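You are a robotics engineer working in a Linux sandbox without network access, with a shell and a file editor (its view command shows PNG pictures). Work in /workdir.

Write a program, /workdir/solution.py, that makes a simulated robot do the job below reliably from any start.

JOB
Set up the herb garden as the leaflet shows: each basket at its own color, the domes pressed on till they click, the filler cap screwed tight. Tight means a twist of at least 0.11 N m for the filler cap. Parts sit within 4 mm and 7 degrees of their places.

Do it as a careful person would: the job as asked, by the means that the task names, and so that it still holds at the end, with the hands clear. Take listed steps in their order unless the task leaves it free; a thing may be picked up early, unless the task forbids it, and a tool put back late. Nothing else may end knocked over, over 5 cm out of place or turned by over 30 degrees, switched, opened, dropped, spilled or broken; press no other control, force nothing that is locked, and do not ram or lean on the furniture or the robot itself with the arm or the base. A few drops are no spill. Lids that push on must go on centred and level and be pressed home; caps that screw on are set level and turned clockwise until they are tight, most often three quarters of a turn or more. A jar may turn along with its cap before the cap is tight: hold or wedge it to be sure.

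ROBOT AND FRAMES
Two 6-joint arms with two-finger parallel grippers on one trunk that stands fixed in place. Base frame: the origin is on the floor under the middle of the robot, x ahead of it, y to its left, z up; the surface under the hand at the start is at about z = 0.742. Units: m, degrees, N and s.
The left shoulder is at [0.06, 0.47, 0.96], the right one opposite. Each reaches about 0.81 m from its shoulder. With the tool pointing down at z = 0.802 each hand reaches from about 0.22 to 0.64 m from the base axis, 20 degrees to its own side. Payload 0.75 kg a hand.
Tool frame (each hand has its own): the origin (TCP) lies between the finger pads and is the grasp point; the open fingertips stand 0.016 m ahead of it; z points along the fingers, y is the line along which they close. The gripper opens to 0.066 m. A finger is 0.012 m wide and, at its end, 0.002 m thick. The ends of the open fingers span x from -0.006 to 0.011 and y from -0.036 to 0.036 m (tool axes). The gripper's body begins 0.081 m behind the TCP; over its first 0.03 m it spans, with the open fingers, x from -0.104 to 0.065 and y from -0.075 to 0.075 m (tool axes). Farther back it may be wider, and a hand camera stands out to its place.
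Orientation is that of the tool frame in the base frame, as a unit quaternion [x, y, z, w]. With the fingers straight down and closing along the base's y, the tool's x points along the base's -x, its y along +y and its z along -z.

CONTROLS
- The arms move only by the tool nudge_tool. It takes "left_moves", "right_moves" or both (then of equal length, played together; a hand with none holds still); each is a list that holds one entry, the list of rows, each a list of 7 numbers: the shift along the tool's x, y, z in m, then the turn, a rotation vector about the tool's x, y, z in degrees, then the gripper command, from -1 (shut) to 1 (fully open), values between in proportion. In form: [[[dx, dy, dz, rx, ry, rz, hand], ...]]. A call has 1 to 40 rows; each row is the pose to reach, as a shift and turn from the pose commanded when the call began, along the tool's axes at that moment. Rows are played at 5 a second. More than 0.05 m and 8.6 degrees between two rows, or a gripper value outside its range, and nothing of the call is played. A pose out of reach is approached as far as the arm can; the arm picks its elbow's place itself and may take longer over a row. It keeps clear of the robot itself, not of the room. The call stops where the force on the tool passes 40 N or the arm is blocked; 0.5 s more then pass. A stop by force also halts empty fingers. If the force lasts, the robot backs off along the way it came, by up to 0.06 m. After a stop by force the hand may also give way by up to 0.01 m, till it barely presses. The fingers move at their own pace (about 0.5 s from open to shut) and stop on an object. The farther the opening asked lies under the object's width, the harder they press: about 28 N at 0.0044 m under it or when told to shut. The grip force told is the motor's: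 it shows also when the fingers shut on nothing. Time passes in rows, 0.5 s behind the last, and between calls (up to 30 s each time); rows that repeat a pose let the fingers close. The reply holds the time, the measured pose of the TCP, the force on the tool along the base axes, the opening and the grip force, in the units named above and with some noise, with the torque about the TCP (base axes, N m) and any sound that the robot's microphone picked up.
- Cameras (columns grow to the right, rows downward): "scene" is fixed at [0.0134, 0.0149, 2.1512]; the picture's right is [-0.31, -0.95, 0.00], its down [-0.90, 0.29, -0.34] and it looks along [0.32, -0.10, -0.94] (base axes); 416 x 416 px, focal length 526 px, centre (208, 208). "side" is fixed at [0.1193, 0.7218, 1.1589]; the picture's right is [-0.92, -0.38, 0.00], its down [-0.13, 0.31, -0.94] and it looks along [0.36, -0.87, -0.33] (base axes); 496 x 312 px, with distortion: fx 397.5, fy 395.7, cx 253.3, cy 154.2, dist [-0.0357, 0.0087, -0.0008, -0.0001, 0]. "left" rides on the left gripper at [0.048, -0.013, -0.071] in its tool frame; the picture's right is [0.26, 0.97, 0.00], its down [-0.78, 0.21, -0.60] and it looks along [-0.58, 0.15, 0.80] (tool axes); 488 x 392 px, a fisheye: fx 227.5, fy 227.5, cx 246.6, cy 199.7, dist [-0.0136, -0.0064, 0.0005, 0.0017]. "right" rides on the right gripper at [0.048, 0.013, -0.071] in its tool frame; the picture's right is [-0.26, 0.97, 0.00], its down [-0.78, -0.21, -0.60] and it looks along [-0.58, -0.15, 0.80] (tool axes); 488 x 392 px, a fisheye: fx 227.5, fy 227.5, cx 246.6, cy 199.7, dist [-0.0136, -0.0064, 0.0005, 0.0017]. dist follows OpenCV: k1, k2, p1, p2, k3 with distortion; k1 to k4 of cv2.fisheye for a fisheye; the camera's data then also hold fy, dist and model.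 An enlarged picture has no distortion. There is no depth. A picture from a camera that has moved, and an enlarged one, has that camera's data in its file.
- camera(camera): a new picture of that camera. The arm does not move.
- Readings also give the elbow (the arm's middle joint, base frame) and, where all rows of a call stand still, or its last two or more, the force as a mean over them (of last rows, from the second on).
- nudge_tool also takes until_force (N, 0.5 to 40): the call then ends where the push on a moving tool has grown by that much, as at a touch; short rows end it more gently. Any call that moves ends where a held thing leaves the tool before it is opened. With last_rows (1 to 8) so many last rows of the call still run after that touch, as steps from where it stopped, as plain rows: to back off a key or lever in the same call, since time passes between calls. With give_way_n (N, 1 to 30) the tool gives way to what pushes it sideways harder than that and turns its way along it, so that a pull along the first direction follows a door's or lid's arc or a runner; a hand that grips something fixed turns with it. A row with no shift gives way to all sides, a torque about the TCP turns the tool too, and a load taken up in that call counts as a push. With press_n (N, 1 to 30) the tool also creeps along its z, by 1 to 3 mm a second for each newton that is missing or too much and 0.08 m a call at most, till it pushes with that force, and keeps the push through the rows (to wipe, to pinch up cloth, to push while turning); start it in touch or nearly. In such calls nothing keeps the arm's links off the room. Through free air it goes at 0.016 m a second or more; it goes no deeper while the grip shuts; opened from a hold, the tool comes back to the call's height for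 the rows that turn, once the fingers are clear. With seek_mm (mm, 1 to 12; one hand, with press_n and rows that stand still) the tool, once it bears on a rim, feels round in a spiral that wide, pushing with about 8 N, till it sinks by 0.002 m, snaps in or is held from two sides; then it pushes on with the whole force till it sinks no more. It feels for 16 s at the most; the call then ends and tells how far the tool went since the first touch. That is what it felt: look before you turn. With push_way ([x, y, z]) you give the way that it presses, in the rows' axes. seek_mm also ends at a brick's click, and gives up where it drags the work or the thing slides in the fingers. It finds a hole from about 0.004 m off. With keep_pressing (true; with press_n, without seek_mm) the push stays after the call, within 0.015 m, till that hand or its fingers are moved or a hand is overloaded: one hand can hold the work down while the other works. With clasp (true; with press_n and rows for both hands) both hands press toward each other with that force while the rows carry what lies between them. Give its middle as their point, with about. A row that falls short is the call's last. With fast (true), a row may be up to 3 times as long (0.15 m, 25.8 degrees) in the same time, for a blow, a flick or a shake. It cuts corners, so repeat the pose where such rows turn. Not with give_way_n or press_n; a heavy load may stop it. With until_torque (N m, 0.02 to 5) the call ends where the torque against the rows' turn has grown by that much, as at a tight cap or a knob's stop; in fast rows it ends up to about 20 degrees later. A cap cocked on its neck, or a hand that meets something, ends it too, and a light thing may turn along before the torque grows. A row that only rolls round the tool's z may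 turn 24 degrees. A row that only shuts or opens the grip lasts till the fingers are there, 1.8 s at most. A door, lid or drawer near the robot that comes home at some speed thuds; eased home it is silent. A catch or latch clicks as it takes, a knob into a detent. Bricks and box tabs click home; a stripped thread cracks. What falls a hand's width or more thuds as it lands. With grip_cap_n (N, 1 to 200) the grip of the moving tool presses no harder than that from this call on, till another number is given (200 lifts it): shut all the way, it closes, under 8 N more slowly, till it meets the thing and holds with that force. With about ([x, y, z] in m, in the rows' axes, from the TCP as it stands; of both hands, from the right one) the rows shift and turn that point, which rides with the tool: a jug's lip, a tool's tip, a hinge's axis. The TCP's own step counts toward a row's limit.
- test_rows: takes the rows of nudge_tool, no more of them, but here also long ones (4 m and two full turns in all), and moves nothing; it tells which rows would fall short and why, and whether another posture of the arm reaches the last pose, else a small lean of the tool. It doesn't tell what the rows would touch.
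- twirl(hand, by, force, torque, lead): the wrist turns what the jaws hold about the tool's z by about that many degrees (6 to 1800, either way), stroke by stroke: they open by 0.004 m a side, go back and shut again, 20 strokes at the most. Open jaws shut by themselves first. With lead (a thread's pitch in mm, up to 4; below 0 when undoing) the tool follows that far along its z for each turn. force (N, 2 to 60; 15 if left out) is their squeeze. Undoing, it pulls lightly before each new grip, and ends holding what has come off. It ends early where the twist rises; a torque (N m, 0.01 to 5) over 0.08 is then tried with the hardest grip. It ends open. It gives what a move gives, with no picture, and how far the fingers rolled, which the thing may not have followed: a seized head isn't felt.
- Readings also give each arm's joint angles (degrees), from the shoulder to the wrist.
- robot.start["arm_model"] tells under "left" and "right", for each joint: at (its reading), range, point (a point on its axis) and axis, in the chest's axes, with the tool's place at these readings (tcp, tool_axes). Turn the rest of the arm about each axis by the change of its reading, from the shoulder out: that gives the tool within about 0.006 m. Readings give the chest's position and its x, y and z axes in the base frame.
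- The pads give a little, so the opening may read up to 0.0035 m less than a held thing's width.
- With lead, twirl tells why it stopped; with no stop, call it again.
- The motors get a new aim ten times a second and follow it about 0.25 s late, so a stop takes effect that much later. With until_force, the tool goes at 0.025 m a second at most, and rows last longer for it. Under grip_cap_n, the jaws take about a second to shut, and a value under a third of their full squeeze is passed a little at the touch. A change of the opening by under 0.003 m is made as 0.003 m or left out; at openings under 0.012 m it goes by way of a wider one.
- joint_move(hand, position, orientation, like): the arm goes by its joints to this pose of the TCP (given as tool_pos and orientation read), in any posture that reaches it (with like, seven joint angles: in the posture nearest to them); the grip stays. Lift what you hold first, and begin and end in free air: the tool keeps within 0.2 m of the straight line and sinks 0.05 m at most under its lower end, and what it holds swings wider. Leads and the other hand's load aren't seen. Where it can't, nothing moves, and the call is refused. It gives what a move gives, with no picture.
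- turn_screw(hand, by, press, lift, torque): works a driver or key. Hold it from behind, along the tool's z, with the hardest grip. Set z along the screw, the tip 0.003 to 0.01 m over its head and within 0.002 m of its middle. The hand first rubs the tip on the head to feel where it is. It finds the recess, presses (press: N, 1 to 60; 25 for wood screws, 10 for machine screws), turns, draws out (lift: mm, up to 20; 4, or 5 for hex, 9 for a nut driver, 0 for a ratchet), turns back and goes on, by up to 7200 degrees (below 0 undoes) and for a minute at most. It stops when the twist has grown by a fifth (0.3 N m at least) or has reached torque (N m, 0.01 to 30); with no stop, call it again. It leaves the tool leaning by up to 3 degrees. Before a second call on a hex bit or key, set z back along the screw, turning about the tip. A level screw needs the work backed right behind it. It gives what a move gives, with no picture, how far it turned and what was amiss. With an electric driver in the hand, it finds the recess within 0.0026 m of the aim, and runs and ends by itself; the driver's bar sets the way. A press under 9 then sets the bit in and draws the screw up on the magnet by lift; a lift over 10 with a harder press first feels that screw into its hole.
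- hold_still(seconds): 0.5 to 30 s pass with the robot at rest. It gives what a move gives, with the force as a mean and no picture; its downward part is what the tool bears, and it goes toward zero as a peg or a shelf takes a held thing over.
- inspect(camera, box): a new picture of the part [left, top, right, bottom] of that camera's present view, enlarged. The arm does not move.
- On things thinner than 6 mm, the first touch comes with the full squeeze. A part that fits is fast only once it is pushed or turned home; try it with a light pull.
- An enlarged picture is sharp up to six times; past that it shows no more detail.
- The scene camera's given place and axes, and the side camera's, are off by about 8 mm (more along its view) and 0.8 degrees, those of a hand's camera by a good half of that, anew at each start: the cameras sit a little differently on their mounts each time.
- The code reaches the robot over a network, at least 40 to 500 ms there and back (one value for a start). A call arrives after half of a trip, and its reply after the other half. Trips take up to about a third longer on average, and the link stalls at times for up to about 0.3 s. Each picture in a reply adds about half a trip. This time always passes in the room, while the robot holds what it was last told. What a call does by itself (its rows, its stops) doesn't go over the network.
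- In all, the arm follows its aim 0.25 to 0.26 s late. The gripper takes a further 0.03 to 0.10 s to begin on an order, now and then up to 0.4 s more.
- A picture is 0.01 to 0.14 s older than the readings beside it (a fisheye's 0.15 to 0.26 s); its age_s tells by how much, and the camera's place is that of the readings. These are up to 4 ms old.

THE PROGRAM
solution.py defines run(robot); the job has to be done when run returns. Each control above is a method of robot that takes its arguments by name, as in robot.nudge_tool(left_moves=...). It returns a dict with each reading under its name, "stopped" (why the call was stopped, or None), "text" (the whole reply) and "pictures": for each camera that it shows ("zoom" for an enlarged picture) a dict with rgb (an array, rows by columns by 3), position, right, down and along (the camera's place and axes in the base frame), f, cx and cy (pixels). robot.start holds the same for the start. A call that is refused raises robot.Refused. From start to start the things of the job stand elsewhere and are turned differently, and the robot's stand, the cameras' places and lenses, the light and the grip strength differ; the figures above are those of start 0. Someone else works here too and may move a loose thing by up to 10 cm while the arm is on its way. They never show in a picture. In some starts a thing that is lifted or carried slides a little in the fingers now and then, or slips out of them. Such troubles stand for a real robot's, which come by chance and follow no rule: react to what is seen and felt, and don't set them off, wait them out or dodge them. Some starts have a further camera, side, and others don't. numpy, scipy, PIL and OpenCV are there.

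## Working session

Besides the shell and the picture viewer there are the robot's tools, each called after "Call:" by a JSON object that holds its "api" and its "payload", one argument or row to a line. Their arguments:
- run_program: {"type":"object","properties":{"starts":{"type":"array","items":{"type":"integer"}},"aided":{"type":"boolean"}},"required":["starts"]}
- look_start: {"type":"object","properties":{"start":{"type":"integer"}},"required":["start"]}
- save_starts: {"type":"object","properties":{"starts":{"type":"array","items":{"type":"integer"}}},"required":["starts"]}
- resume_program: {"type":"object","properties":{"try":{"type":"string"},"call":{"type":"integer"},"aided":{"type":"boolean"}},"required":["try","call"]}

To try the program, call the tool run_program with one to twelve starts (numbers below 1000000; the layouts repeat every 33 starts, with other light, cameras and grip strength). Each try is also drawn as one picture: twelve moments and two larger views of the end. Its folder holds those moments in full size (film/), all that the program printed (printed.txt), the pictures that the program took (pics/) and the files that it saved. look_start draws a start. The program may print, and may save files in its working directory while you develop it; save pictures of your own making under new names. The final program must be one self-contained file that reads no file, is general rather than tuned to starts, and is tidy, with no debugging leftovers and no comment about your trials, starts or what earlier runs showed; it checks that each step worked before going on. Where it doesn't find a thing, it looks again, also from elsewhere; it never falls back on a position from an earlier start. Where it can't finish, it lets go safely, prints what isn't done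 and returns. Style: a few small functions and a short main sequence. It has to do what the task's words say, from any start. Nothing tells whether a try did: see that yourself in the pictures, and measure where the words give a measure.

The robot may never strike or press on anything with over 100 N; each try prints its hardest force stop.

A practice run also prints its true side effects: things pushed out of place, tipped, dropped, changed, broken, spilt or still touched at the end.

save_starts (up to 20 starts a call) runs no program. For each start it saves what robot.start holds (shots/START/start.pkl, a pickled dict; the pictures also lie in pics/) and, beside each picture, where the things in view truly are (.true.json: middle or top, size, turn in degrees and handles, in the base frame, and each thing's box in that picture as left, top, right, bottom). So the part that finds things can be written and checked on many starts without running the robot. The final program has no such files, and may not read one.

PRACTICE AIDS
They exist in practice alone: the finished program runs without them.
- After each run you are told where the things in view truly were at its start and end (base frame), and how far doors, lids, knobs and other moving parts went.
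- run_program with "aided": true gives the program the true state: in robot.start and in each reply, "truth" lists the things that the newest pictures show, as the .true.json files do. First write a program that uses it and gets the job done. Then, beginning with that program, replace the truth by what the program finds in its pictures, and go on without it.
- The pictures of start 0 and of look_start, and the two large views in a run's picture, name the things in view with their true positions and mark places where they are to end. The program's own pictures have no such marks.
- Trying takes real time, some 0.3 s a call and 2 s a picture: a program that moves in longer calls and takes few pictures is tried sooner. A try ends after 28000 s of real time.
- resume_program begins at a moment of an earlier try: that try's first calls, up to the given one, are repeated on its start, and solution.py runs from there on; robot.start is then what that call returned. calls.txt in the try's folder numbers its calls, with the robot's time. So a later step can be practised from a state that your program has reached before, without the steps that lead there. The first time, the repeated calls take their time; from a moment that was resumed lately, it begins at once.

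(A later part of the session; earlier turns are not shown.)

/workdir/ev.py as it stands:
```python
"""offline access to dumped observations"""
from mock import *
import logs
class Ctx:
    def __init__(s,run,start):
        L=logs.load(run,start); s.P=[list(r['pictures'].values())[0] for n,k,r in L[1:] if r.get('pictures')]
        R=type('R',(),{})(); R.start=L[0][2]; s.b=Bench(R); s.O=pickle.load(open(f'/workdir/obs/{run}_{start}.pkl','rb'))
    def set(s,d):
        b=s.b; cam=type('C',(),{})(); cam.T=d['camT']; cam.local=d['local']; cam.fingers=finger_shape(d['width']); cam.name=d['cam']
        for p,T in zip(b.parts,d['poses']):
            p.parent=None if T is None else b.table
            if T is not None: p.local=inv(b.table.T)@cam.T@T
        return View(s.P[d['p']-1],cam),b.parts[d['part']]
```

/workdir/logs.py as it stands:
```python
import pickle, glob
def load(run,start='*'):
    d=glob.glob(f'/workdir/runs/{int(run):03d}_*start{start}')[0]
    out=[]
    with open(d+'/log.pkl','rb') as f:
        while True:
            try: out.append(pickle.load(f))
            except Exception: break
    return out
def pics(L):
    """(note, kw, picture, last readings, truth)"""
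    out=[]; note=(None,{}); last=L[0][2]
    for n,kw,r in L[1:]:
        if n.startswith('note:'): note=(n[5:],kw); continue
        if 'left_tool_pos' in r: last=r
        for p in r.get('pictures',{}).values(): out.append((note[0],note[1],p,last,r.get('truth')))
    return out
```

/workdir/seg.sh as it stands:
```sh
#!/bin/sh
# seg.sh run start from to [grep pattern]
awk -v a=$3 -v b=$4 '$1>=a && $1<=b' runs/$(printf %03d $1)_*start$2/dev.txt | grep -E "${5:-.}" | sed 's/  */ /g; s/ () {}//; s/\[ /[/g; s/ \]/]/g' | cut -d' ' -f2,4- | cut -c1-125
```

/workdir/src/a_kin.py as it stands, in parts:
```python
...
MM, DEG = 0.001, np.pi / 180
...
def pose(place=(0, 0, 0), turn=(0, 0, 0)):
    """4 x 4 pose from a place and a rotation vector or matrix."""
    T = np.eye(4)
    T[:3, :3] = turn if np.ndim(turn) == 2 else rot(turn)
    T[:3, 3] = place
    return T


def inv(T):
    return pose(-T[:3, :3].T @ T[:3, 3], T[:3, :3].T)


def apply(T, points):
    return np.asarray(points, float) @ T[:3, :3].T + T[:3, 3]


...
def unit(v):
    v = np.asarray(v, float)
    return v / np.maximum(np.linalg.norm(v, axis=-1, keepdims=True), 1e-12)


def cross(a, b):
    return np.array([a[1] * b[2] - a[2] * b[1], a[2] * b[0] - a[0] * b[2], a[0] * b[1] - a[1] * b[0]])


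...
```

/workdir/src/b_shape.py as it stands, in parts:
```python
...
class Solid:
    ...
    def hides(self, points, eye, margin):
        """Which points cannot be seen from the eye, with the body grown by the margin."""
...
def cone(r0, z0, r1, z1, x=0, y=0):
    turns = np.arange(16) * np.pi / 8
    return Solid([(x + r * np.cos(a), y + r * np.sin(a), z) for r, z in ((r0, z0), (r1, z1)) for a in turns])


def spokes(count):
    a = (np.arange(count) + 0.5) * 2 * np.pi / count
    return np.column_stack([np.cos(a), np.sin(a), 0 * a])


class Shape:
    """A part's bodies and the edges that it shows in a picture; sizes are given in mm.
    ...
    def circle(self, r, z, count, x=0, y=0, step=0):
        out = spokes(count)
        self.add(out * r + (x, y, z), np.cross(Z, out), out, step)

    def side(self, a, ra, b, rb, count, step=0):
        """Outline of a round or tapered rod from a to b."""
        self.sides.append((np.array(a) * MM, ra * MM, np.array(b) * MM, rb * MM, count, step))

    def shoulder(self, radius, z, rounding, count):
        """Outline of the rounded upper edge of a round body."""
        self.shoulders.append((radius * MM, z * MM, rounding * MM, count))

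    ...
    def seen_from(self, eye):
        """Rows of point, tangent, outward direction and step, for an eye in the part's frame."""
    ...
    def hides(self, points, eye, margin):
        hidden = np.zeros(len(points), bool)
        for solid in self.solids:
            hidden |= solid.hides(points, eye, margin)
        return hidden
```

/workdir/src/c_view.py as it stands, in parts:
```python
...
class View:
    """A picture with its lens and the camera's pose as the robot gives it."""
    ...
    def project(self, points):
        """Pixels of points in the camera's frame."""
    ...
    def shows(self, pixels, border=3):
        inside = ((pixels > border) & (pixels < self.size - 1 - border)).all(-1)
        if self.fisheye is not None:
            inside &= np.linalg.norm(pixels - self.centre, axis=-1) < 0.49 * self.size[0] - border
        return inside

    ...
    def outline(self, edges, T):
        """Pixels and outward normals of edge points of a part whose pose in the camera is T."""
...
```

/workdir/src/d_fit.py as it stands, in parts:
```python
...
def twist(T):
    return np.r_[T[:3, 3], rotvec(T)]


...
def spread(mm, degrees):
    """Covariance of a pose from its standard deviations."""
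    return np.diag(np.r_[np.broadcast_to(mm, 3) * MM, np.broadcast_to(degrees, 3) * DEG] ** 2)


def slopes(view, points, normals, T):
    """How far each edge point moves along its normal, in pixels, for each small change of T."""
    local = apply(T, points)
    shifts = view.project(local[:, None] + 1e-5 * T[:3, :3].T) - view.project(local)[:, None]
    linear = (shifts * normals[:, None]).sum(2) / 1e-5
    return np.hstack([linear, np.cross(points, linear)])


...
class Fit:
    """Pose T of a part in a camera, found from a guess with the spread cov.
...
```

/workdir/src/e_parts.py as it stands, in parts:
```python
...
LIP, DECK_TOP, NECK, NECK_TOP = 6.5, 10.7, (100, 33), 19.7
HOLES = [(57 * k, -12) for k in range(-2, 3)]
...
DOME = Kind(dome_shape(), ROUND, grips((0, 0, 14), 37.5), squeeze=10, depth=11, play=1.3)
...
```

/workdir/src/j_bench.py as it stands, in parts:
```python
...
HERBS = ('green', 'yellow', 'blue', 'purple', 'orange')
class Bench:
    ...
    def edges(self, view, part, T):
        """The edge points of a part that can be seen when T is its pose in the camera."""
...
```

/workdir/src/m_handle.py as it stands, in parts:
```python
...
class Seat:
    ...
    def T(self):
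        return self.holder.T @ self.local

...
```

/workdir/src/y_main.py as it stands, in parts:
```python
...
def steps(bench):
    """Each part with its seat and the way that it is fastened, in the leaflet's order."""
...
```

```bash
cd /workdir && cat mont.py; python3 - <<'E'
import logs,cv2,numpy as np
P=[list(r['pictures'].values())[0] for n,k,r in logs.load(16,1)[1:] if r.get('pictures')]
print([p['rgb'].shape for p in P])
cv2.imwrite('v/a.png',np.hstack([cv2.resize(np.uint8(P[i-1]['rgb']),(int(420*P[i-1]['rgb'].shape[1]/P[i-1]['rgb'].shape[0]),420),interpolation=cv2.INTER_AREA)[...,::-1] for i in (3,4,8,9)]))
E
```

```text
import sys, cv2, numpy as np
def mont(files, out, cols=3, size=None, scale=1):
    ims=[]
    for f in files:
        im=cv2.imread(f) if isinstance(f,str) else f
        if size: im=cv2.resize(im,size,interpolation=cv2.INTER_CUBIC)
        elif scale!=1: im=cv2.resize(im,None,fx=scale,fy=scale,interpolation=cv2.INTER_CUBIC)
        if isinstance(f,str): cv2.putText(im,f.split('/')[-1][:-4],(3,14),0,0.5,(0,0,255),1)
        ims.append(im)
    h=max(i.shape[0] for i in ims); w=max(i.shape[1] for i in ims)
    rows=(len(ims)+cols-1)//cols
    M=np.zeros((rows*h,min(cols,len(ims))*w,3),np.uint8)
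    for k,i in enumerate(ims):
        M[k//cols*h:k//cols*h+i.shape[0],k%cols*w:k%cols*w+i.shape[1]]=i
    cv2.imwrite(out,M)
if __name__=='__main__':
    mont(sys.argv[4:],sys.argv[1],int(sys.argv[2]),scale=float(sys.argv[3]))
[(392, 488, 3), (392, 488, 3), (488, 488, 3), (488, 488, 3), (488, 488, 3), (392, 488, 3), (392, 488, 3), (488, 488, 3), (488, 488, 3), (488, 488, 3)]
```

View /workdir/v/a.png

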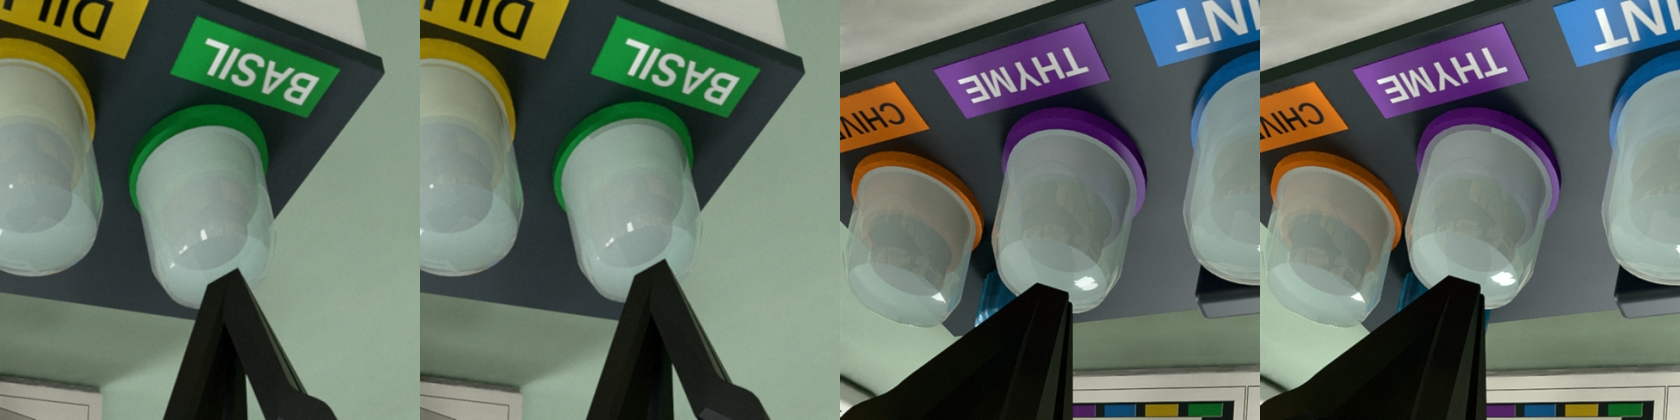

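```bash
cd /workdir && cat > t.py <<'E'
from ev import *
P=[list(r['pictures'].values())[0] for n,k,r in logs.load(15,1)[1:] if r.get('pictures')]
f=open('runs/015_start1/peek.pkl','rb'); K={}
while True:
    try: n,x=pickle.load(f); K[n]=dict(x)
    except EOFError: break
ims=[]
for n,name in ((16,'yellow basket'),(8,'orange basket')):
    cam=type('C',(),{})(); cam.T=pose(); v=View(P[n-1],cam); T=K[n][name]@pose((0,0,.039))
    s=Shape(cone(21,-3,21,0),cone(19,0,19,25)); s.circle(21,-3,120); s.circle(21,0,120)
    def E(T):
        e=s.seen_from(inv(T)[:3,3]); e=e[v.shows(v.project(apply(T,e[:,:3])))]; return e[~s.hides(e[:,:3],inv(T)[:3,3],-.15*MM)]
    g=Fit(v,None,E,T,spread(1,.1)); print(g.share,twist(inv(T)@g.T)/MM); T=g.T
    # unwrap: picture of the plane through the axis facing the eye is not valid for silhouettes; draw circles instead
    im=cv2.resize(np.uint8(np.clip((v.rgb-40)*1.5,0,255))[...,::-1],None,fx=1.7,fy=1.7,interpolation=cv2.INTER_CUBIC)
    e=DOME.shape.seen_from(inv(T)[:3,3])
    for q in v.project(apply(T,e[:,:3])): cv2.circle(im,tuple(int(a) for a in ((q+.5)*1.7-.5)*16),30,(0,0,255),-1,cv2.LINE_AA,4)
    for r,z,c in ((17.6,0,(255,0,0)),(17,26,(255,0,255)),(0.3,34,(0,0,0))):
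        for q in v.project(apply(T,(spokes(24)*r+z*Z)*MM)): cv2.circle(im,tuple(int(a) for a in ((q+.5)*1.7-.5)*16),25,c,-1,cv2.LINE_AA,4)
    ims.append(im)
cv2.imwrite('v/a.png',np.hstack(ims))
E
python3 t.py
```

```text
0.976823699612073 [-0.14  0.09 -0.24 -0.27 -0.07  0.  ]
0.7762757647395787 [ 0.67 -1.01 -1.07  0.05  0.01  0.  ]
```

View /workdir/v/a.png

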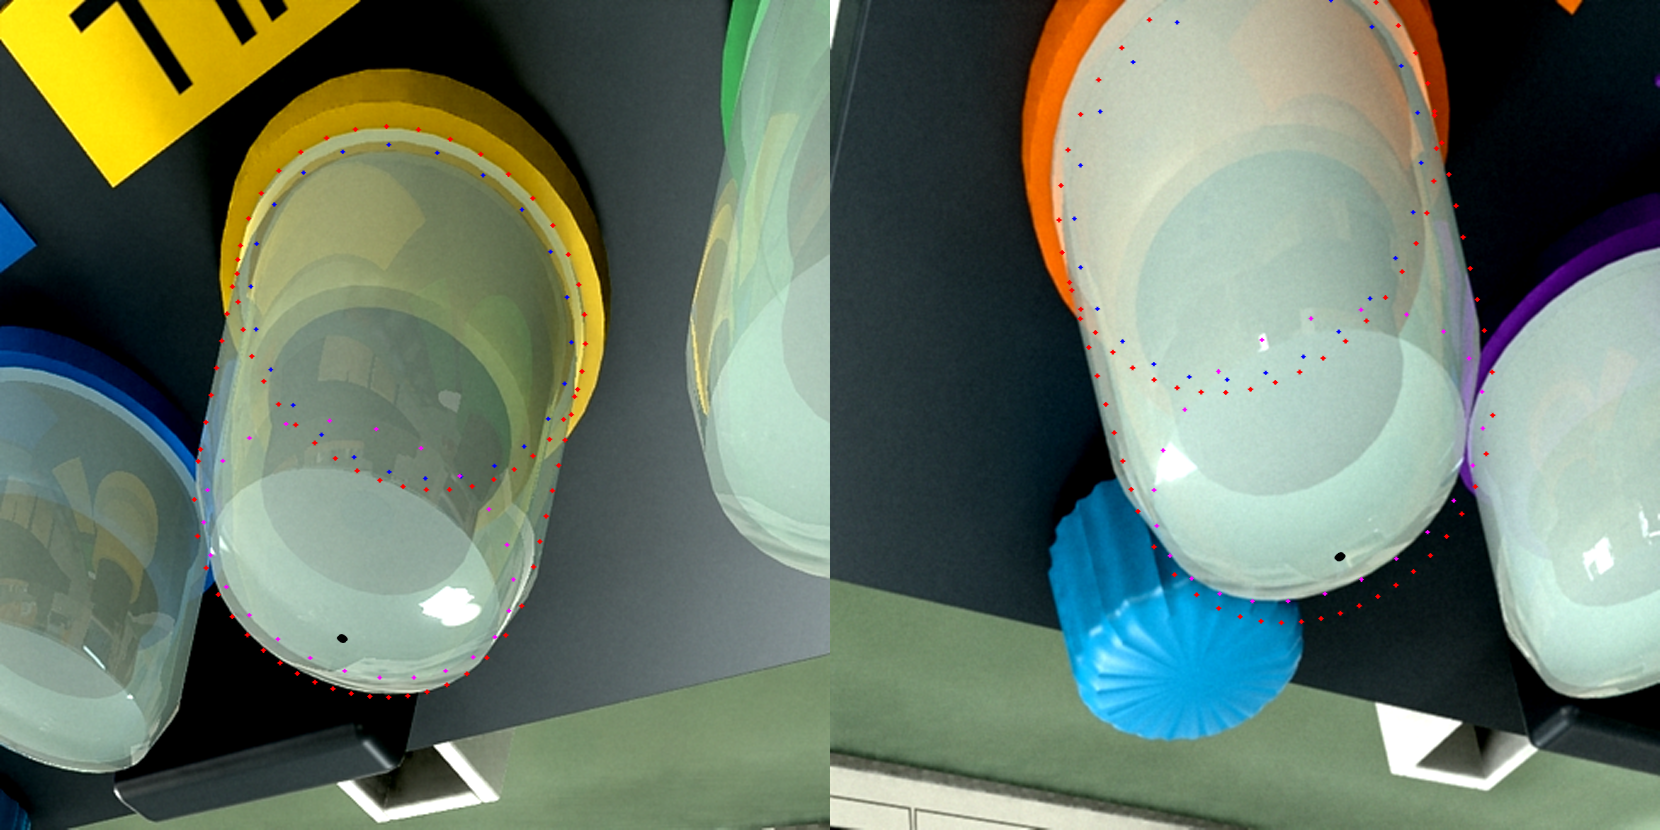

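```bash
cd /workdir && cat > t.py <<'E'
from ev import *
c=Ctx(14,1)
def mk(clear,r0=19.1,r1=18.5,a=9.7,z=22.8,rr=8.8,st=0):
    s=Shape(cone(r0,0,r1,23),cone(r1,23,15.7,28.5),cone(15.7,28.5,9,31.3),clear=clear); s.circle(r0,.1,40); s.side((0,0,0),r0,(0,0,23),r1,8); s.shoulder(a,z,rr,40); return s
V={'old':mk(True),'opaque':mk(False),'opq2':mk(False,19,18.2,9.2,22.5,9),'opq3':mk(False,19,18.2,7.2,21,11),'opq4':mk(False,18.9,18.1,9.1,22,9),'clear2':mk(True,19,18.2,9.2,22.5,9)}
for k,s in V.items():
    DOME.shape=s; R={'table':[],'seat':[],'held':[]}; last={}
    for d in c.O:
        T0=d['poses'][d['part']]
        if d['name']!='dome' or np.linalg.norm(T0[:3,3])>.2: continue
        view,part=c.set(d); W=view.T@T0
        g='held' if d['held'] else 'table' if W[2,3]<.76 else 'seat'
        if g!='held': W=pose(W[:3,3]); T0=inv(view.T)@W
        f=Fit(view,part,lambda T:c.b.edges(view,part,T),T0,spread(2,4))
        if f.count<35: continue
        U=view.T@f.T; sight=unit((W-view.T)[:3,3]*(1,1,0)); B=np.array([sight,cross(Z,sight),Z])
        R[g].append(np.r_[f.share,B@(U-W)[:3,3]/MM,(B@(U-W)[:3,2])[:2]/DEG])
    for g,r in R.items(): print('%-7s%-6s'%(k,g),len(r),np.mean(r,0),np.std(r,0),'%.2f'%np.min(r,0)[0])
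E
python3 t.py
```

```text
old    table  15 [ 0.67  0.24 -0.03  0.1  -1.32  0.42] [0.03 0.55 0.28 1.27 2.02 0.85] 0.58
old    seat   67 [ 0.9  -0.07 -0.01  0.01 -3.12  0.26] [0.06 0.53 0.27 0.52 1.59 0.77] 0.74
old    held   44 [ 0.82  0.01 -0.01  0.1  -0.29  0.07] [0.09 0.79 0.32 0.8  1.87 1.67] 0.46
opaque table  15 [ 0.83  0.23  0.    0.32 -1.9   0.31] [0.06 0.57 0.33 1.2  1.98 1.07] 0.71
opaque seat   63 [ 0.97 -0.16  0.04 -0.05 -2.83  0.16] [0.04 0.55 0.3  0.53 1.63 0.43] 0.76
opaque held   44 [ 0.91  0.09  0.07  0.51 -2.76 -0.44] [0.09 0.55 0.4  0.85 2.61 1.58] 0.57
opq2   table  15 [ 0.84 -0.17  0.    1.19 -1.81 -0.04] [0.07 0.67 0.35 1.7  2.28 0.87] 0.70
opq2   seat   64 [ 0.98 -0.52  0.06  1.29 -3.29  0.06] [0.04 0.6  0.37 0.65 1.65 0.74] 0.74
opq2   held   44 [ 0.92 -0.39  0.06  1.36 -3.07 -0.12] [0.07 0.63 0.42 1.07 2.96 1.49] 0.65
opq3   table  15 [ 0.88 -0.46  0.04  2.12 -1.24  0.15] [0.06 0.7  0.3  1.26 1.62 0.58] 0.77
opq3   seat   63 [ 0.98 -0.64  0.05  2.   -2.76  0.15] [0.04 0.58 0.33 0.88 1.43 0.78] 0.69
opq3   held   44 [ 0.93 -0.6   0.02  1.85 -2.62 -0.05] [0.07 0.76 0.41 1.17 2.66 2.1 ] 0.71
opq4   table  15 [ 0.86 -0.58  0.03  2.09 -1.38 -0.03] [0.06 0.72 0.31 1.38 2.   0.66] 0.72
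opq4   seat   63 [ 0.98 -0.77  0.05  1.9  -2.93  0.13] [0.04 0.59 0.34 1.13 1.51 0.89] 0.71
opq4   held   44 [ 0.92 -0.71  0.06  1.84 -2.81 -0.27] [0.07 0.98 0.46 1.41 2.83 1.97] 0.70
clear2 table  15 [ 0.68 -0.24  0.01  1.15 -1.07  0.18] [0.03 0.67 0.31 1.4  2.69 0.84] 0.62
clear2 seat   68 [ 0.89 -0.47  0.01  1.29 -3.43  0.1 ] [0.05 0.65 0.45 0.64 1.76 1.17] 0.72
clear2 held   44 [ 0.82 -0.35 -0.09  0.75 -0.19  0.04] [0.1  0.71 0.32 0.79 2.54 1.48] 0.48
```

```bash
cd /workdir && cat > t.py <<'E'
from ev import *
c=Ctx(14,1); DOME.shape.clear=False
R={}
for d in c.O:
    T0=d['poses'][d['part']]
    if d['name']!='dome' or np.linalg.norm(T0[:3,3])>.2 or d['held']: continue
    view,part=c.set(d); W=view.T@T0; g='table' if W[2,3]<.76 else 'seat'
    if g=='table': W=pose((*W[:2,3],.7465))
    else:
        k=min(range(5),key=lambda k:np.linalg.norm((c.b.baskets[HERBS[k]].T-W)[:2,3]))
        if d['p']<{1:203,2:215,4:252}.get(k,999): continue
        W=c.b.deck.T@pose(np.array((*HOLES[k],DECK_TOP+3))*MM)
    f=Fit(view,part,lambda T:c.b.edges(view,part,T),inv(view.T)@W,spread((1,1,.05),.05))
    if f.count<35: continue
    e=c.b.edges(view,part,f.T); px,n=view.outline(e,f.T); sc=np.linalg.norm(slopes(view,e[:,:3],n,f.T)[:,:3],axis=1)*MM
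    o,s=view.steps(px,n,e[:,9],5); o=o/sc[:,None]; pick=(s*np.exp(-.5*(o/1.2)**2)).argmax(1); r=o[np.arange(len(e)),pick]
    eye=inv(f.T)[:3,3]; az=np.degrees(np.arccos(unit(e[:,:2])@unit(eye[:2]))); 
    for ri,a,ei in zip(r,az,e): R.setdefault((g,'foot' if ei[2]<.0002 else 'side%d'%(ei[2]>.0115) if ei[2]<.0227 else 'top',int(a//30)*30 if not .0002<ei[2]<.0227 else 0),[]).append(ri)
    R.setdefault((g,'shift',0),[]).append(-twist(inv(W)@view.T@f.T)[:2]@unit(eye[:2])/MM); R.setdefault((g,'elev',0),[]).append(np.degrees(np.arcsin(unit(eye)[2])))
for k in sorted(R):
    if len(R[k])>8: print(k,len(R[k]),np.percentile(R[k],[25,50,75]))
E
python3 t.py
```

```text
('seat', 'elev', 0) 35 [57.14 61.86 71.08]
('seat', 'foot', 0) 91 [-0.22 -0.13 -0.03]
('seat', 'foot', 30) 74 [-0.11 -0.02  0.05]
('seat', 'foot', 60) 37 [-0.02  0.06  0.12]
('seat', 'shift', 0) 35 [-0.79 -0.52 -0.39]
('seat', 'side0', 0) 247 [0.01 0.23 0.69]
('seat', 'side1', 0) 280 [0.4  0.59 0.78]
('seat', 'top', 60) 154 [0.31 0.48 0.7 ]
('seat', 'top', 90) 227 [-0.29  0.01  0.27]
('seat', 'top', 120) 244 [-0.14 -0.    0.19]
('seat', 'top', 150) 218 [-0.06  0.02  0.11]
('table', 'elev', 0) 15 [56.74 63.19 68.2 ]
('table', 'foot', 0) 102 [-0.11 -0.07  0.  ]
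('table', 'foot', 30) 96 [-0.12 -0.07 -0.  ]
('table', 'foot', 60) 83 [-0.08  0.02  0.17]
('table', 'shift', 0) 15 [-0.24 -0.07  0.02]
('table', 'side0', 0) 120 [-0.01  0.12  0.27]
('table', 'side1', 0) 120 [-0.11  0.24  0.38]
('table', 'top', 60) 62 [-0.28  0.07  0.31]
('table', 'top', 90) 102 [-0.76 -0.47 -0.15]
('table', 'top', 120) 96 [-0.68 -0.13  0.03]
('table', 'top', 150) 102 [-0.41 -0.03  0.11]
```

```bash
cd /workdir && cat > t.py <<'E'
from ev import *
c=Ctx(14,1)
def mk(r0,r1,z,rr):
    s=Shape(cone(r0,0,r1,z),cone(r1,z,r1-.3*rr,z+.7*rr),cone(r1-.3*rr,z+.7*rr,r1-rr,z+rr)); s.circle(r0,.1,48); s.side((0,0,0),r0,(0,0,z),r1,8); s.shoulder(r1-rr,z,rr,40); return s
for k in ((19.1,18.9,21.6,10),(19.1,18.9,20,11),(19.0,19.0,20,11),(19.0,18.9,18,13),(19,19,19,12)):
    DOME.shape=mk(*k); R={'table':[],'seat':[],'held':[]}; last={}
    for d in c.O:
        T0=d['poses'][d['part']]
        if d['name']!='dome' or np.linalg.norm(T0[:3,3])>.2: continue
        view,part=c.set(d); W=view.T@T0
        g='held' if d['held'] else 'table' if W[2,3]<.76 else 'seat'
        if g!='held': W=pose(W[:3,3]); T0=inv(view.T)@W
        f=Fit(view,part,lambda T:c.b.edges(view,part,T),T0,spread(2,4))
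        if f.count<35: continue
        U=view.T@f.T; sight=unit((W-view.T)[:3,3]*(1,1,0)); B=np.array([sight,cross(Z,sight),Z])
        R[g].append(np.r_[f.share,B@(U-W)[:3,3]/MM,(B@(U-W)[:3,2])[:2]/DEG])
    for g,r in R.items(): print(k,'%-6s'%g,np.mean(r,0),np.std(r,0),'%.2f'%np.min(r,0)[0])
E
python3 t.py
```

```text
(19.1, 18.9, 21.6, 10) table  [ 0.83  0.17  0.05  0.08 -0.44  0.08] [0.07 0.57 0.34 0.96 1.26 1.01] 0.67
(19.1, 18.9, 21.6, 10) seat   [ 0.96 -0.12  0.06 -0.75 -0.89  0.14] [0.05 0.48 0.36 0.74 1.48 0.61] 0.66
(19.1, 18.9, 21.6, 10) held   [ 0.93  0.02  0.07  0.57 -2.08 -0.67] [0.08 0.57 0.35 0.78 2.15 1.61] 0.58
(19.1, 18.9, 20, 11) table  [ 0.85 -0.12  0.07  1.05  0.2   0.08] [0.06 0.65 0.32 1.1  1.4  0.88] 0.74
(19.1, 18.9, 20, 11) seat   [ 0.97 -0.28  0.02  0.32 -0.62  0.29] [0.04 0.57 0.27 0.79 1.27 0.83] 0.76
(19.1, 18.9, 20, 11) held   [ 0.91 -0.44  0.02  1.81 -2.21 -0.71] [0.09 0.69 0.35 0.96 1.78 1.9 ] 0.60
(19.0, 19.0, 20, 11) table  [ 0.83 -0.27  0.07  0.93  0.85 -0.15] [0.05 0.67 0.33 1.06 1.3  0.85] 0.75
(19.0, 19.0, 20, 11) seat   [ 0.97 -0.47  0.14  0.17  0.28 -0.  ] [0.04 0.6  0.48 0.9  1.59 0.95] 0.84
(19.0, 19.0, 20, 11) held   [ 0.91 -0.53  0.02  1.67 -1.91 -0.8 ] [0.08 0.78 0.41 1.02 1.67 2.14] 0.60
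(19.0, 18.9, 18, 13) table  [ 0.85 -0.55  0.08  2.2   1.27 -0.02] [0.08 0.67 0.31 1.13 1.38 0.73] 0.74
(19.0, 18.9, 18, 13) seat   [ 0.96 -0.37  0.06  1.47 -0.25  0.16] [0.05 0.78 0.29 0.81 2.12 0.61] 0.78
(19.0, 18.9, 18, 13) held   [ 0.89 -0.78  0.08  2.67 -1.94 -0.92] [0.08 1.01 0.39 1.4  1.95 2.14] 0.61
(19, 19, 19, 12) table  [ 0.85 -0.42  0.07  1.5   1.15  0.15] [0.05 0.69 0.32 1.09 1.39 0.89] 0.77
(19, 19, 19, 12) seat   [ 0.96 -0.48  0.04  0.56  0.32  0.25] [0.05 0.73 0.27 0.9  2.07 0.58] 0.74
(19, 19, 19, 12) held   [ 0.91 -0.65  0.07  2.23 -1.96 -0.93] [0.08 0.93 0.33 1.15 1.76 2.26] 0.60
```

```bash
cd /workdir && cat > t.py <<'E'
import logs,numpy as np
L=logs.load(14,5)
for i in range(131,165):
    n,k,r=L[i]
    if n=='nudge_tool': print(i,len(k['right_moves'][0]),'ut' if 'until_torque' in k else '',r['right_torque'],r['right_wrist_force'],r['right_grip_width'],r['right_grasp_force'],r['right_tool_pos'],(r['stopped'] or '')[:20])
E
python3 t.py; grep torque runs/013_start0/dev.txt | awk '{print $5,$8}' | tr '\n' ' '; echo; ./seg.sh 14 1 20 40 "pump|trav" | tail -9; ./seg.sh 14 4 340 350 | cut -c1-100
```

```text
131 5  [-0.21, 0.16, 0.01] [1.0, 2.0, 2.5] 0.0426 0.0 [0.5001, -0.1285, 0.852] 
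133 3  [-0.09, 0.21, 0.03] [4.3, 3.3, 7.8] 0.0317 15.6 [0.5002, -0.1285, 0.8518] 
134 40 ut [-0.02, -0.18, 0.04] [9.6, 6.8, -2.1] 0.0317 15.6 [0.5033, -0.1338, 0.8489] 
135 5 ut [-0.03, -0.14, 0.03] [11.2, 8.2, -1.7] 0.0317 15.8 [0.5024, -0.1338, 0.8491] 
136 3  [0.01, 0.12, 0.01] [3.6, 1.7, 0.2] 0.0419 0.1 [0.5026, -0.134, 0.8491] 
137 33  [-0.09, 0.11, 0.02] [12.6, 7.6, -2.1] 0.0419 0.0 [0.4999, -0.1298, 0.8505] 
139 4  [0.16, -0.12, -0.02] [-9.6, -7.4, 0.8] 0.0419 0.1 [0.5001, -0.1297, 0.8485] 
140 3  [-0.02, 0.23, 0.04] [0.5, -0.4, 1.0] 0.0323 16.0 [0.5006, -0.1295, 0.8481] 
141 40 ut [-0.14, 0.02, 0.07] [13.6, 9.2, -2.4] 0.0323 16.3 [0.5014, -0.133, 0.8462] 
142 5 ut [0.04, -0.31, 0.04] [8.5, 7.4, -2.2] 0.0323 16.6 [0.501, -0.1331, 0.8465] 
143 3  [-0.03, 0.11, -0.01] [4.1, 3.2, -0.4] 0.0422 0.1 [0.5011, -0.1332, 0.8465] 
144 33  [-0.06, 0.21, -0.03] [12.8, 8.4, -1.0] 0.0422 0.1 [0.498, -0.1287, 0.849] 
146 5  [-0.02, -0.18, 0.0] [-6.4, -4.4, 0.1] 0.0422 0.1 [0.4999, -0.1292, 0.8477] 
147 3  [-0.02, -0.07, -0.02] [-5.1, -2.7, 0.5] 0.0317 15.4 [0.4998, -0.129, 0.8478] 
148 40 ut [-0.08, 0.06, 0.06] [13.4, 9.6, -1.5] 0.0317 15.8 [0.5034, -0.1333, 0.8457] 
149 5 ut [-0.21, 0.06, 0.06] [13.4, 10.1, -1.9] 0.0317 15.9 [0.501, -0.1331, 0.8459] 
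150 3  [0.02, 0.13, 0.01] [4.6, 1.8, 0.3] 0.0419 0.1 [0.5011, -0.1332, 0.8459] 
151 33  [-0.09, 0.14, 0.03] [11.8, 8.2, -1.2] 0.0419 0.0 [0.5001, -0.1293, 0.8482] 
153 4  [0.0, 0.2, 0.03] [13.1, 8.3, -2.1] 0.0419 0.1 [0.4983, -0.1295, 0.8468] 
154 3  [-0.06, 0.02, 0.01] [10.6, 7.9, 0.4] 0.0323 16.1 [0.4983, -0.1294, 0.8468] 
155 40 ut [-0.1, 0.25, 0.21] [13.6, 7.6, -0.2] 0.032 16.0 [0.5026, -0.136, 0.8448] 
156 5 ut [0.1, -0.18, 0.23] [10.4, 5.1, 0.4] 0.032 16.8 [0.5021, -0.1378, 0.8446] 
157 3  [-0.01, 0.09, 0.02] [4.2, 3.1, 0.9] 0.0422 0.1 [0.5024, -0.1382, 0.8446] 
158 33  [0.05, 0.0, -0.02] [6.0, 3.6, -3.9] 0.0422 0.1 [0.4988, -0.1298, 0.847] 
160 4  [-0.08, 0.22, 0.01] [13.2, 8.1, -1.8] 0.0422 0.0 [0.4991, -0.1283, 0.8438] 
161 3  [-0.02, 0.11, 0.03] [11.1, 7.3, 0.0] 0.0317 15.4 [0.4991, -0.1283, 0.8438] 
162 40 ut [0.15, -0.13, -0.09] [-3.9, -3.2, 0.2] 0.0 25.2 [0.4998, -0.1269, 0.8453] stopped in row 25 (r
163 3  [0.09, -0.02, 0.01] [-1.3, -2.4, -0.6] 0.0099 0.1 [0.5, -0.1272, 0.8452] 
164 20  [-0.02, 0.01, -0.02] [10.5, 7.6, -2.0] 0.0099 0.1 [0.502, -0.1261, 0.8559] 
-80 0.08] -80 0.05] -80 0.01] 60 0.02] 40 0.06] 20 0.0] 0 0.0] -20 0.05] -40 0.05] -60 0.02] -80 0.0] 60 0.01] 40 -0.02] 20 0.11] 0 0.19] -20 0.17] -40 0.23] -60 0.17] -80 0.11] 60 0.16] 40 0.18] 20 0.2] 0 0.2] -20 0.3] -40 0.31] -60 0.16] -80 0.18] 
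28 p14 travel right [0.34 -0.32 0.95] miss [0.02 -1.39 0.1] q [29. -2. 116. -4. 67. 0.]
29 p15 fit right pump 0.93 73 sur 0.4 [0.1 -0. -0.2 0. -0. -0.1]
30 p15 travel right [0.39 -0.31 0.91] miss [0.07 -0.22 0.52] q [21. 13. 105. 10. 70. 56.]
32 p16 travel right [0.35 0.01 0.92] miss [-3. 0.67 0.16] q [67. 39. 61. -23. 73. 69.]
34 p17 travel right [0.44 -0.1 0.89] miss [2.5 0.32 -1.53] q [40. 28. 86. 18. 48. -54.]
36 p18 travel right [0.21 -0.58 1.08] miss [-1.41 0.97 -0.73] q [-34. -33. 117. -4. 97. -1.]
36 p18 PLAN pump [0.59 -0.21] right tilt 10 width 0.04 stop [0.27 0.05]
37 p18 travel right [0.6 -0.21 0.83] miss [3.6 -2.87 -2.73] q [28. 52. 51. -5. 67. 7.]
38 p19 fit right pump 0.07 76 sur 1.3 [-1.7 1.4 -0.1 -0. -0. -0.2]
340 p289 fit scene orange basket 0.95 118 sur 0.1 [0.2 0.2 0. 0. 0. 0.]
340 p289 PLACED orange basket False [182.5 -35.9 769.4 0. -0. 0.]
340 p289 PLAN sponge [0.65 -0.1] right tilt -40 width 0.024 stop None
341 p289 travel right [0.64 -0.1 0.85] miss [1.92 -1.13 3.72] q [37. 55. 51. -25. 40. -143.]
342 p290 fit right sponge 0.83 50 sur 1.0 [-1.1 -0.1 -0.1 0. 0. 15.]
343 p290 line right miss [0.57 -2.68 -0.51] [0.06 0.06 -0.26] F [0.9, 0.2, 1.5] w 34.6
344 p290 line right miss [4.71 0.07 15.57] [0.67 -1.33 -0.11] F [-13.2, -8.7, 13.0] w 34.6 () {'push
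345 p291 fit right sponge 0.94 60 sur 2.3 [-0.1 0.1 -0.1 -0. 0. -25.8]
346 p291 line right miss [17.1 -19.79 15.07] [-2.32 -1.14 1.14] F [-11.0, -14.4, 13.0] w 34.6 () {'p
347 p292 fit right sponge 1.00 56 sur 0.6 [0.3 -0.1 0. 0.1 -0.1 -0.1]
348 p292 line right miss [17.13 -19.39 15.56] [-2.18 -1.31 1.13] F [4.5, -3.0, 18.2] w 34.6 () {'pus
349 p293 fit right sponge 1.00 56 sur 0.7 [-0.1 0. 0. 0.1 -0.1 -0.]
350 p293 grip (0.0446,) w 44.6 0.1
```

```bash
cd /workdir && cat > low.sh <<'E'
#!/bin/sh
# low.sh run start : compact insertion story
grep -E "LOWER|PLACED|TROUBLE" runs/$(printf %03d $1)_*start$2/dev.txt | awk '/LOWER/{printf "%s:%s/%s ", $5,$7,$9} /PLACED/{print "=>",$1,$3,$5,$6} /TROUBLE/{print}' | grep -E "${3:-.}"
E
chmod +x low.sh; ./low.sh 14 1; python3 - <<'E'
import logs
L=logs.load(14,2); print([k for k in L[1][2] if 'joint' in k],[k for k in L[0][2] if 'joint' in k])
E
```

```text
12:0.4/10.2 2:1.7/8.8 12:2.9/9.0 12:0.6/12.7 2:3.7/8.9 12:0.4/14.4 2:1.1/7.1 12:3.0/14.0 12:0.8/13.0 2:1.2/8.6 12:2.2/12.9 12:1.6/12.3 12:0.6/12.3 2:0.7/8.6 12:0.9/11.7 2:0.9/1.2 => 109 p53 pump True
10:1.1/11.5 10:1.0/11.7 1:1.0/0.4 => 128 p61 deck True
7:0.6/7.8 -1:0.1/-0.1 => 146 p68 filler cap
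40:1.5/39.0 30:0.3/29.4 0:0.1/0.3 => 267 p97 green basket
40:1.6/40.4 30:1.3/30.4 0:0.3/1.1 => 290 p107 yellow basket
40:3.4/38.2 40:0.5/40.2 30:0.9/27.6 0:1.9/1.2 => 312 p116 blue basket
40:0.7/37.6 30:1.4/32.8 0:1.2/0.7 => 331 p124 purple basket
40:2.1/40.1 40:0.9/38.3 30:0.2/30.4 0:0.8/0.4 => 352 p133 orange basket
51:1.5/50.4 41:0.5/38.8 5:0.5/4.4 => 372 p141 sponge True
51:2.7/53.4 51:0.9/52.3 41:1.0/41.0 5:3.5/5.6 => 395 p151 sponge True
51:2.3/51.9 41:0.4/40.2 5:1.8/7.4 5:1.2/5.5 => 418 p161 sponge True
51:1.9/51.1 41:1.1/38.8 5:2.4/5.8 => 440 p170 sponge True
51:1.8/51.8 41:1.4/41.9 5:1.1/3.4 => 459 p178 sponge True
15:2.8/16.7 15:0.8/14.9 5:1.4/2.9 => 479 p186 dome True
15:0.7/15.6 5:2.1/11.4 15:0.9/16.7 5:1.5/11.6 15:1.4/14.2 15:0.3/15.7 5:1.1/6.3 2:0.2/2.1 => 520 p201 dome True
15:1.5/16.7 15:0.5/17.0 5:0.6/6.2 2:1.0/2.3 => 555 p213 dome True
15:2.6/12.6 15:1.3/17.3 15:1.2/16.1 5:2.9/10.9 15:1.7/12.2 15:0.3/16.3 5:2.5/11.2 15:1.0/20.9 5:1.7/10.4 15:0.8/14.1 5:0.7/6.5 2:0.4/3.3 => 604 p232 dome True
15:0.4/16.2 5:1.4/10.1 15:1.2/14.6 5:0.9/5.0 2:1.2/2.8 => 658 p250 dome True
40:2.6/36.1 40:1.3/37.7 40:1.1/38.5 30:0.7/30.8 16:1.1/17.8 3:0.7/4.4 0:0.5/0.9 => 702 p267 post True
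29:0.9/31.1 29:0.8/29.4 29:1.7/29.3 19:2.0/26.0 29:0.5/28.1 19:1.7/21.6 7:2.0/6.7 0:1.4/-0.0 => 746 p285 lamp True
['left_joint angles', 'right_joint angles'] ['left_joint angles', 'right_joint angles']
```

```bash
cd /workdir && grep -n "left the tool" runs/014*/dev.txt | cut -c1-100; n=$(grep "left the tool" runs/014_start5/dev.txt | tail -1 | awk '{print $1}'); ./seg.sh 14 5 $((n-22)) $((n+1)) "post|line|trav|grip|TEXT"
```

```text
runs/014_start5/dev.txt:301: 162  333 p63    TEXT stopped in row 25 (right hand): the held thing lef
runs/014_start5/dev.txt:911:1349 1766 p881    TEXT stopped in row 6 (right hand): the held thing lef
1695 PLAN post [0.3 -0.42] right tilt -40 width 0.022 stop None
1758 travel right [0.3 -0.42 0.81] miss [1.07 1.48 1.4] q [9. 27. 115. 4. 80. 1.]
1758 fit right post 0.98 100 sur 1.4 [0.9 0.6 0.6 -0. 0.2 0.]
1760 line right miss [0.74 0.95 0.08] [-0.07 0.2 0.23] F [-3.9, 0.0, 2.9] w 31.7
1762 line right miss [-0.25 0.86 0.68] [-0.1 0.32 0.33] F [-6.6, -1.0, 6.4] w 31.7 () {'push': 0}
1762 fit right post 0.97 100 sur 1.4 [0.4 0.4 0. -0. 0. -0.1]
1764 grip (0, 28) w 21.1 26.2
1766 TEXT stopped in row 6 (right hand): the held thing left the tool; the commanded pose is now the measured one
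1768 grip (0.01,) w 9.9 0.0
```

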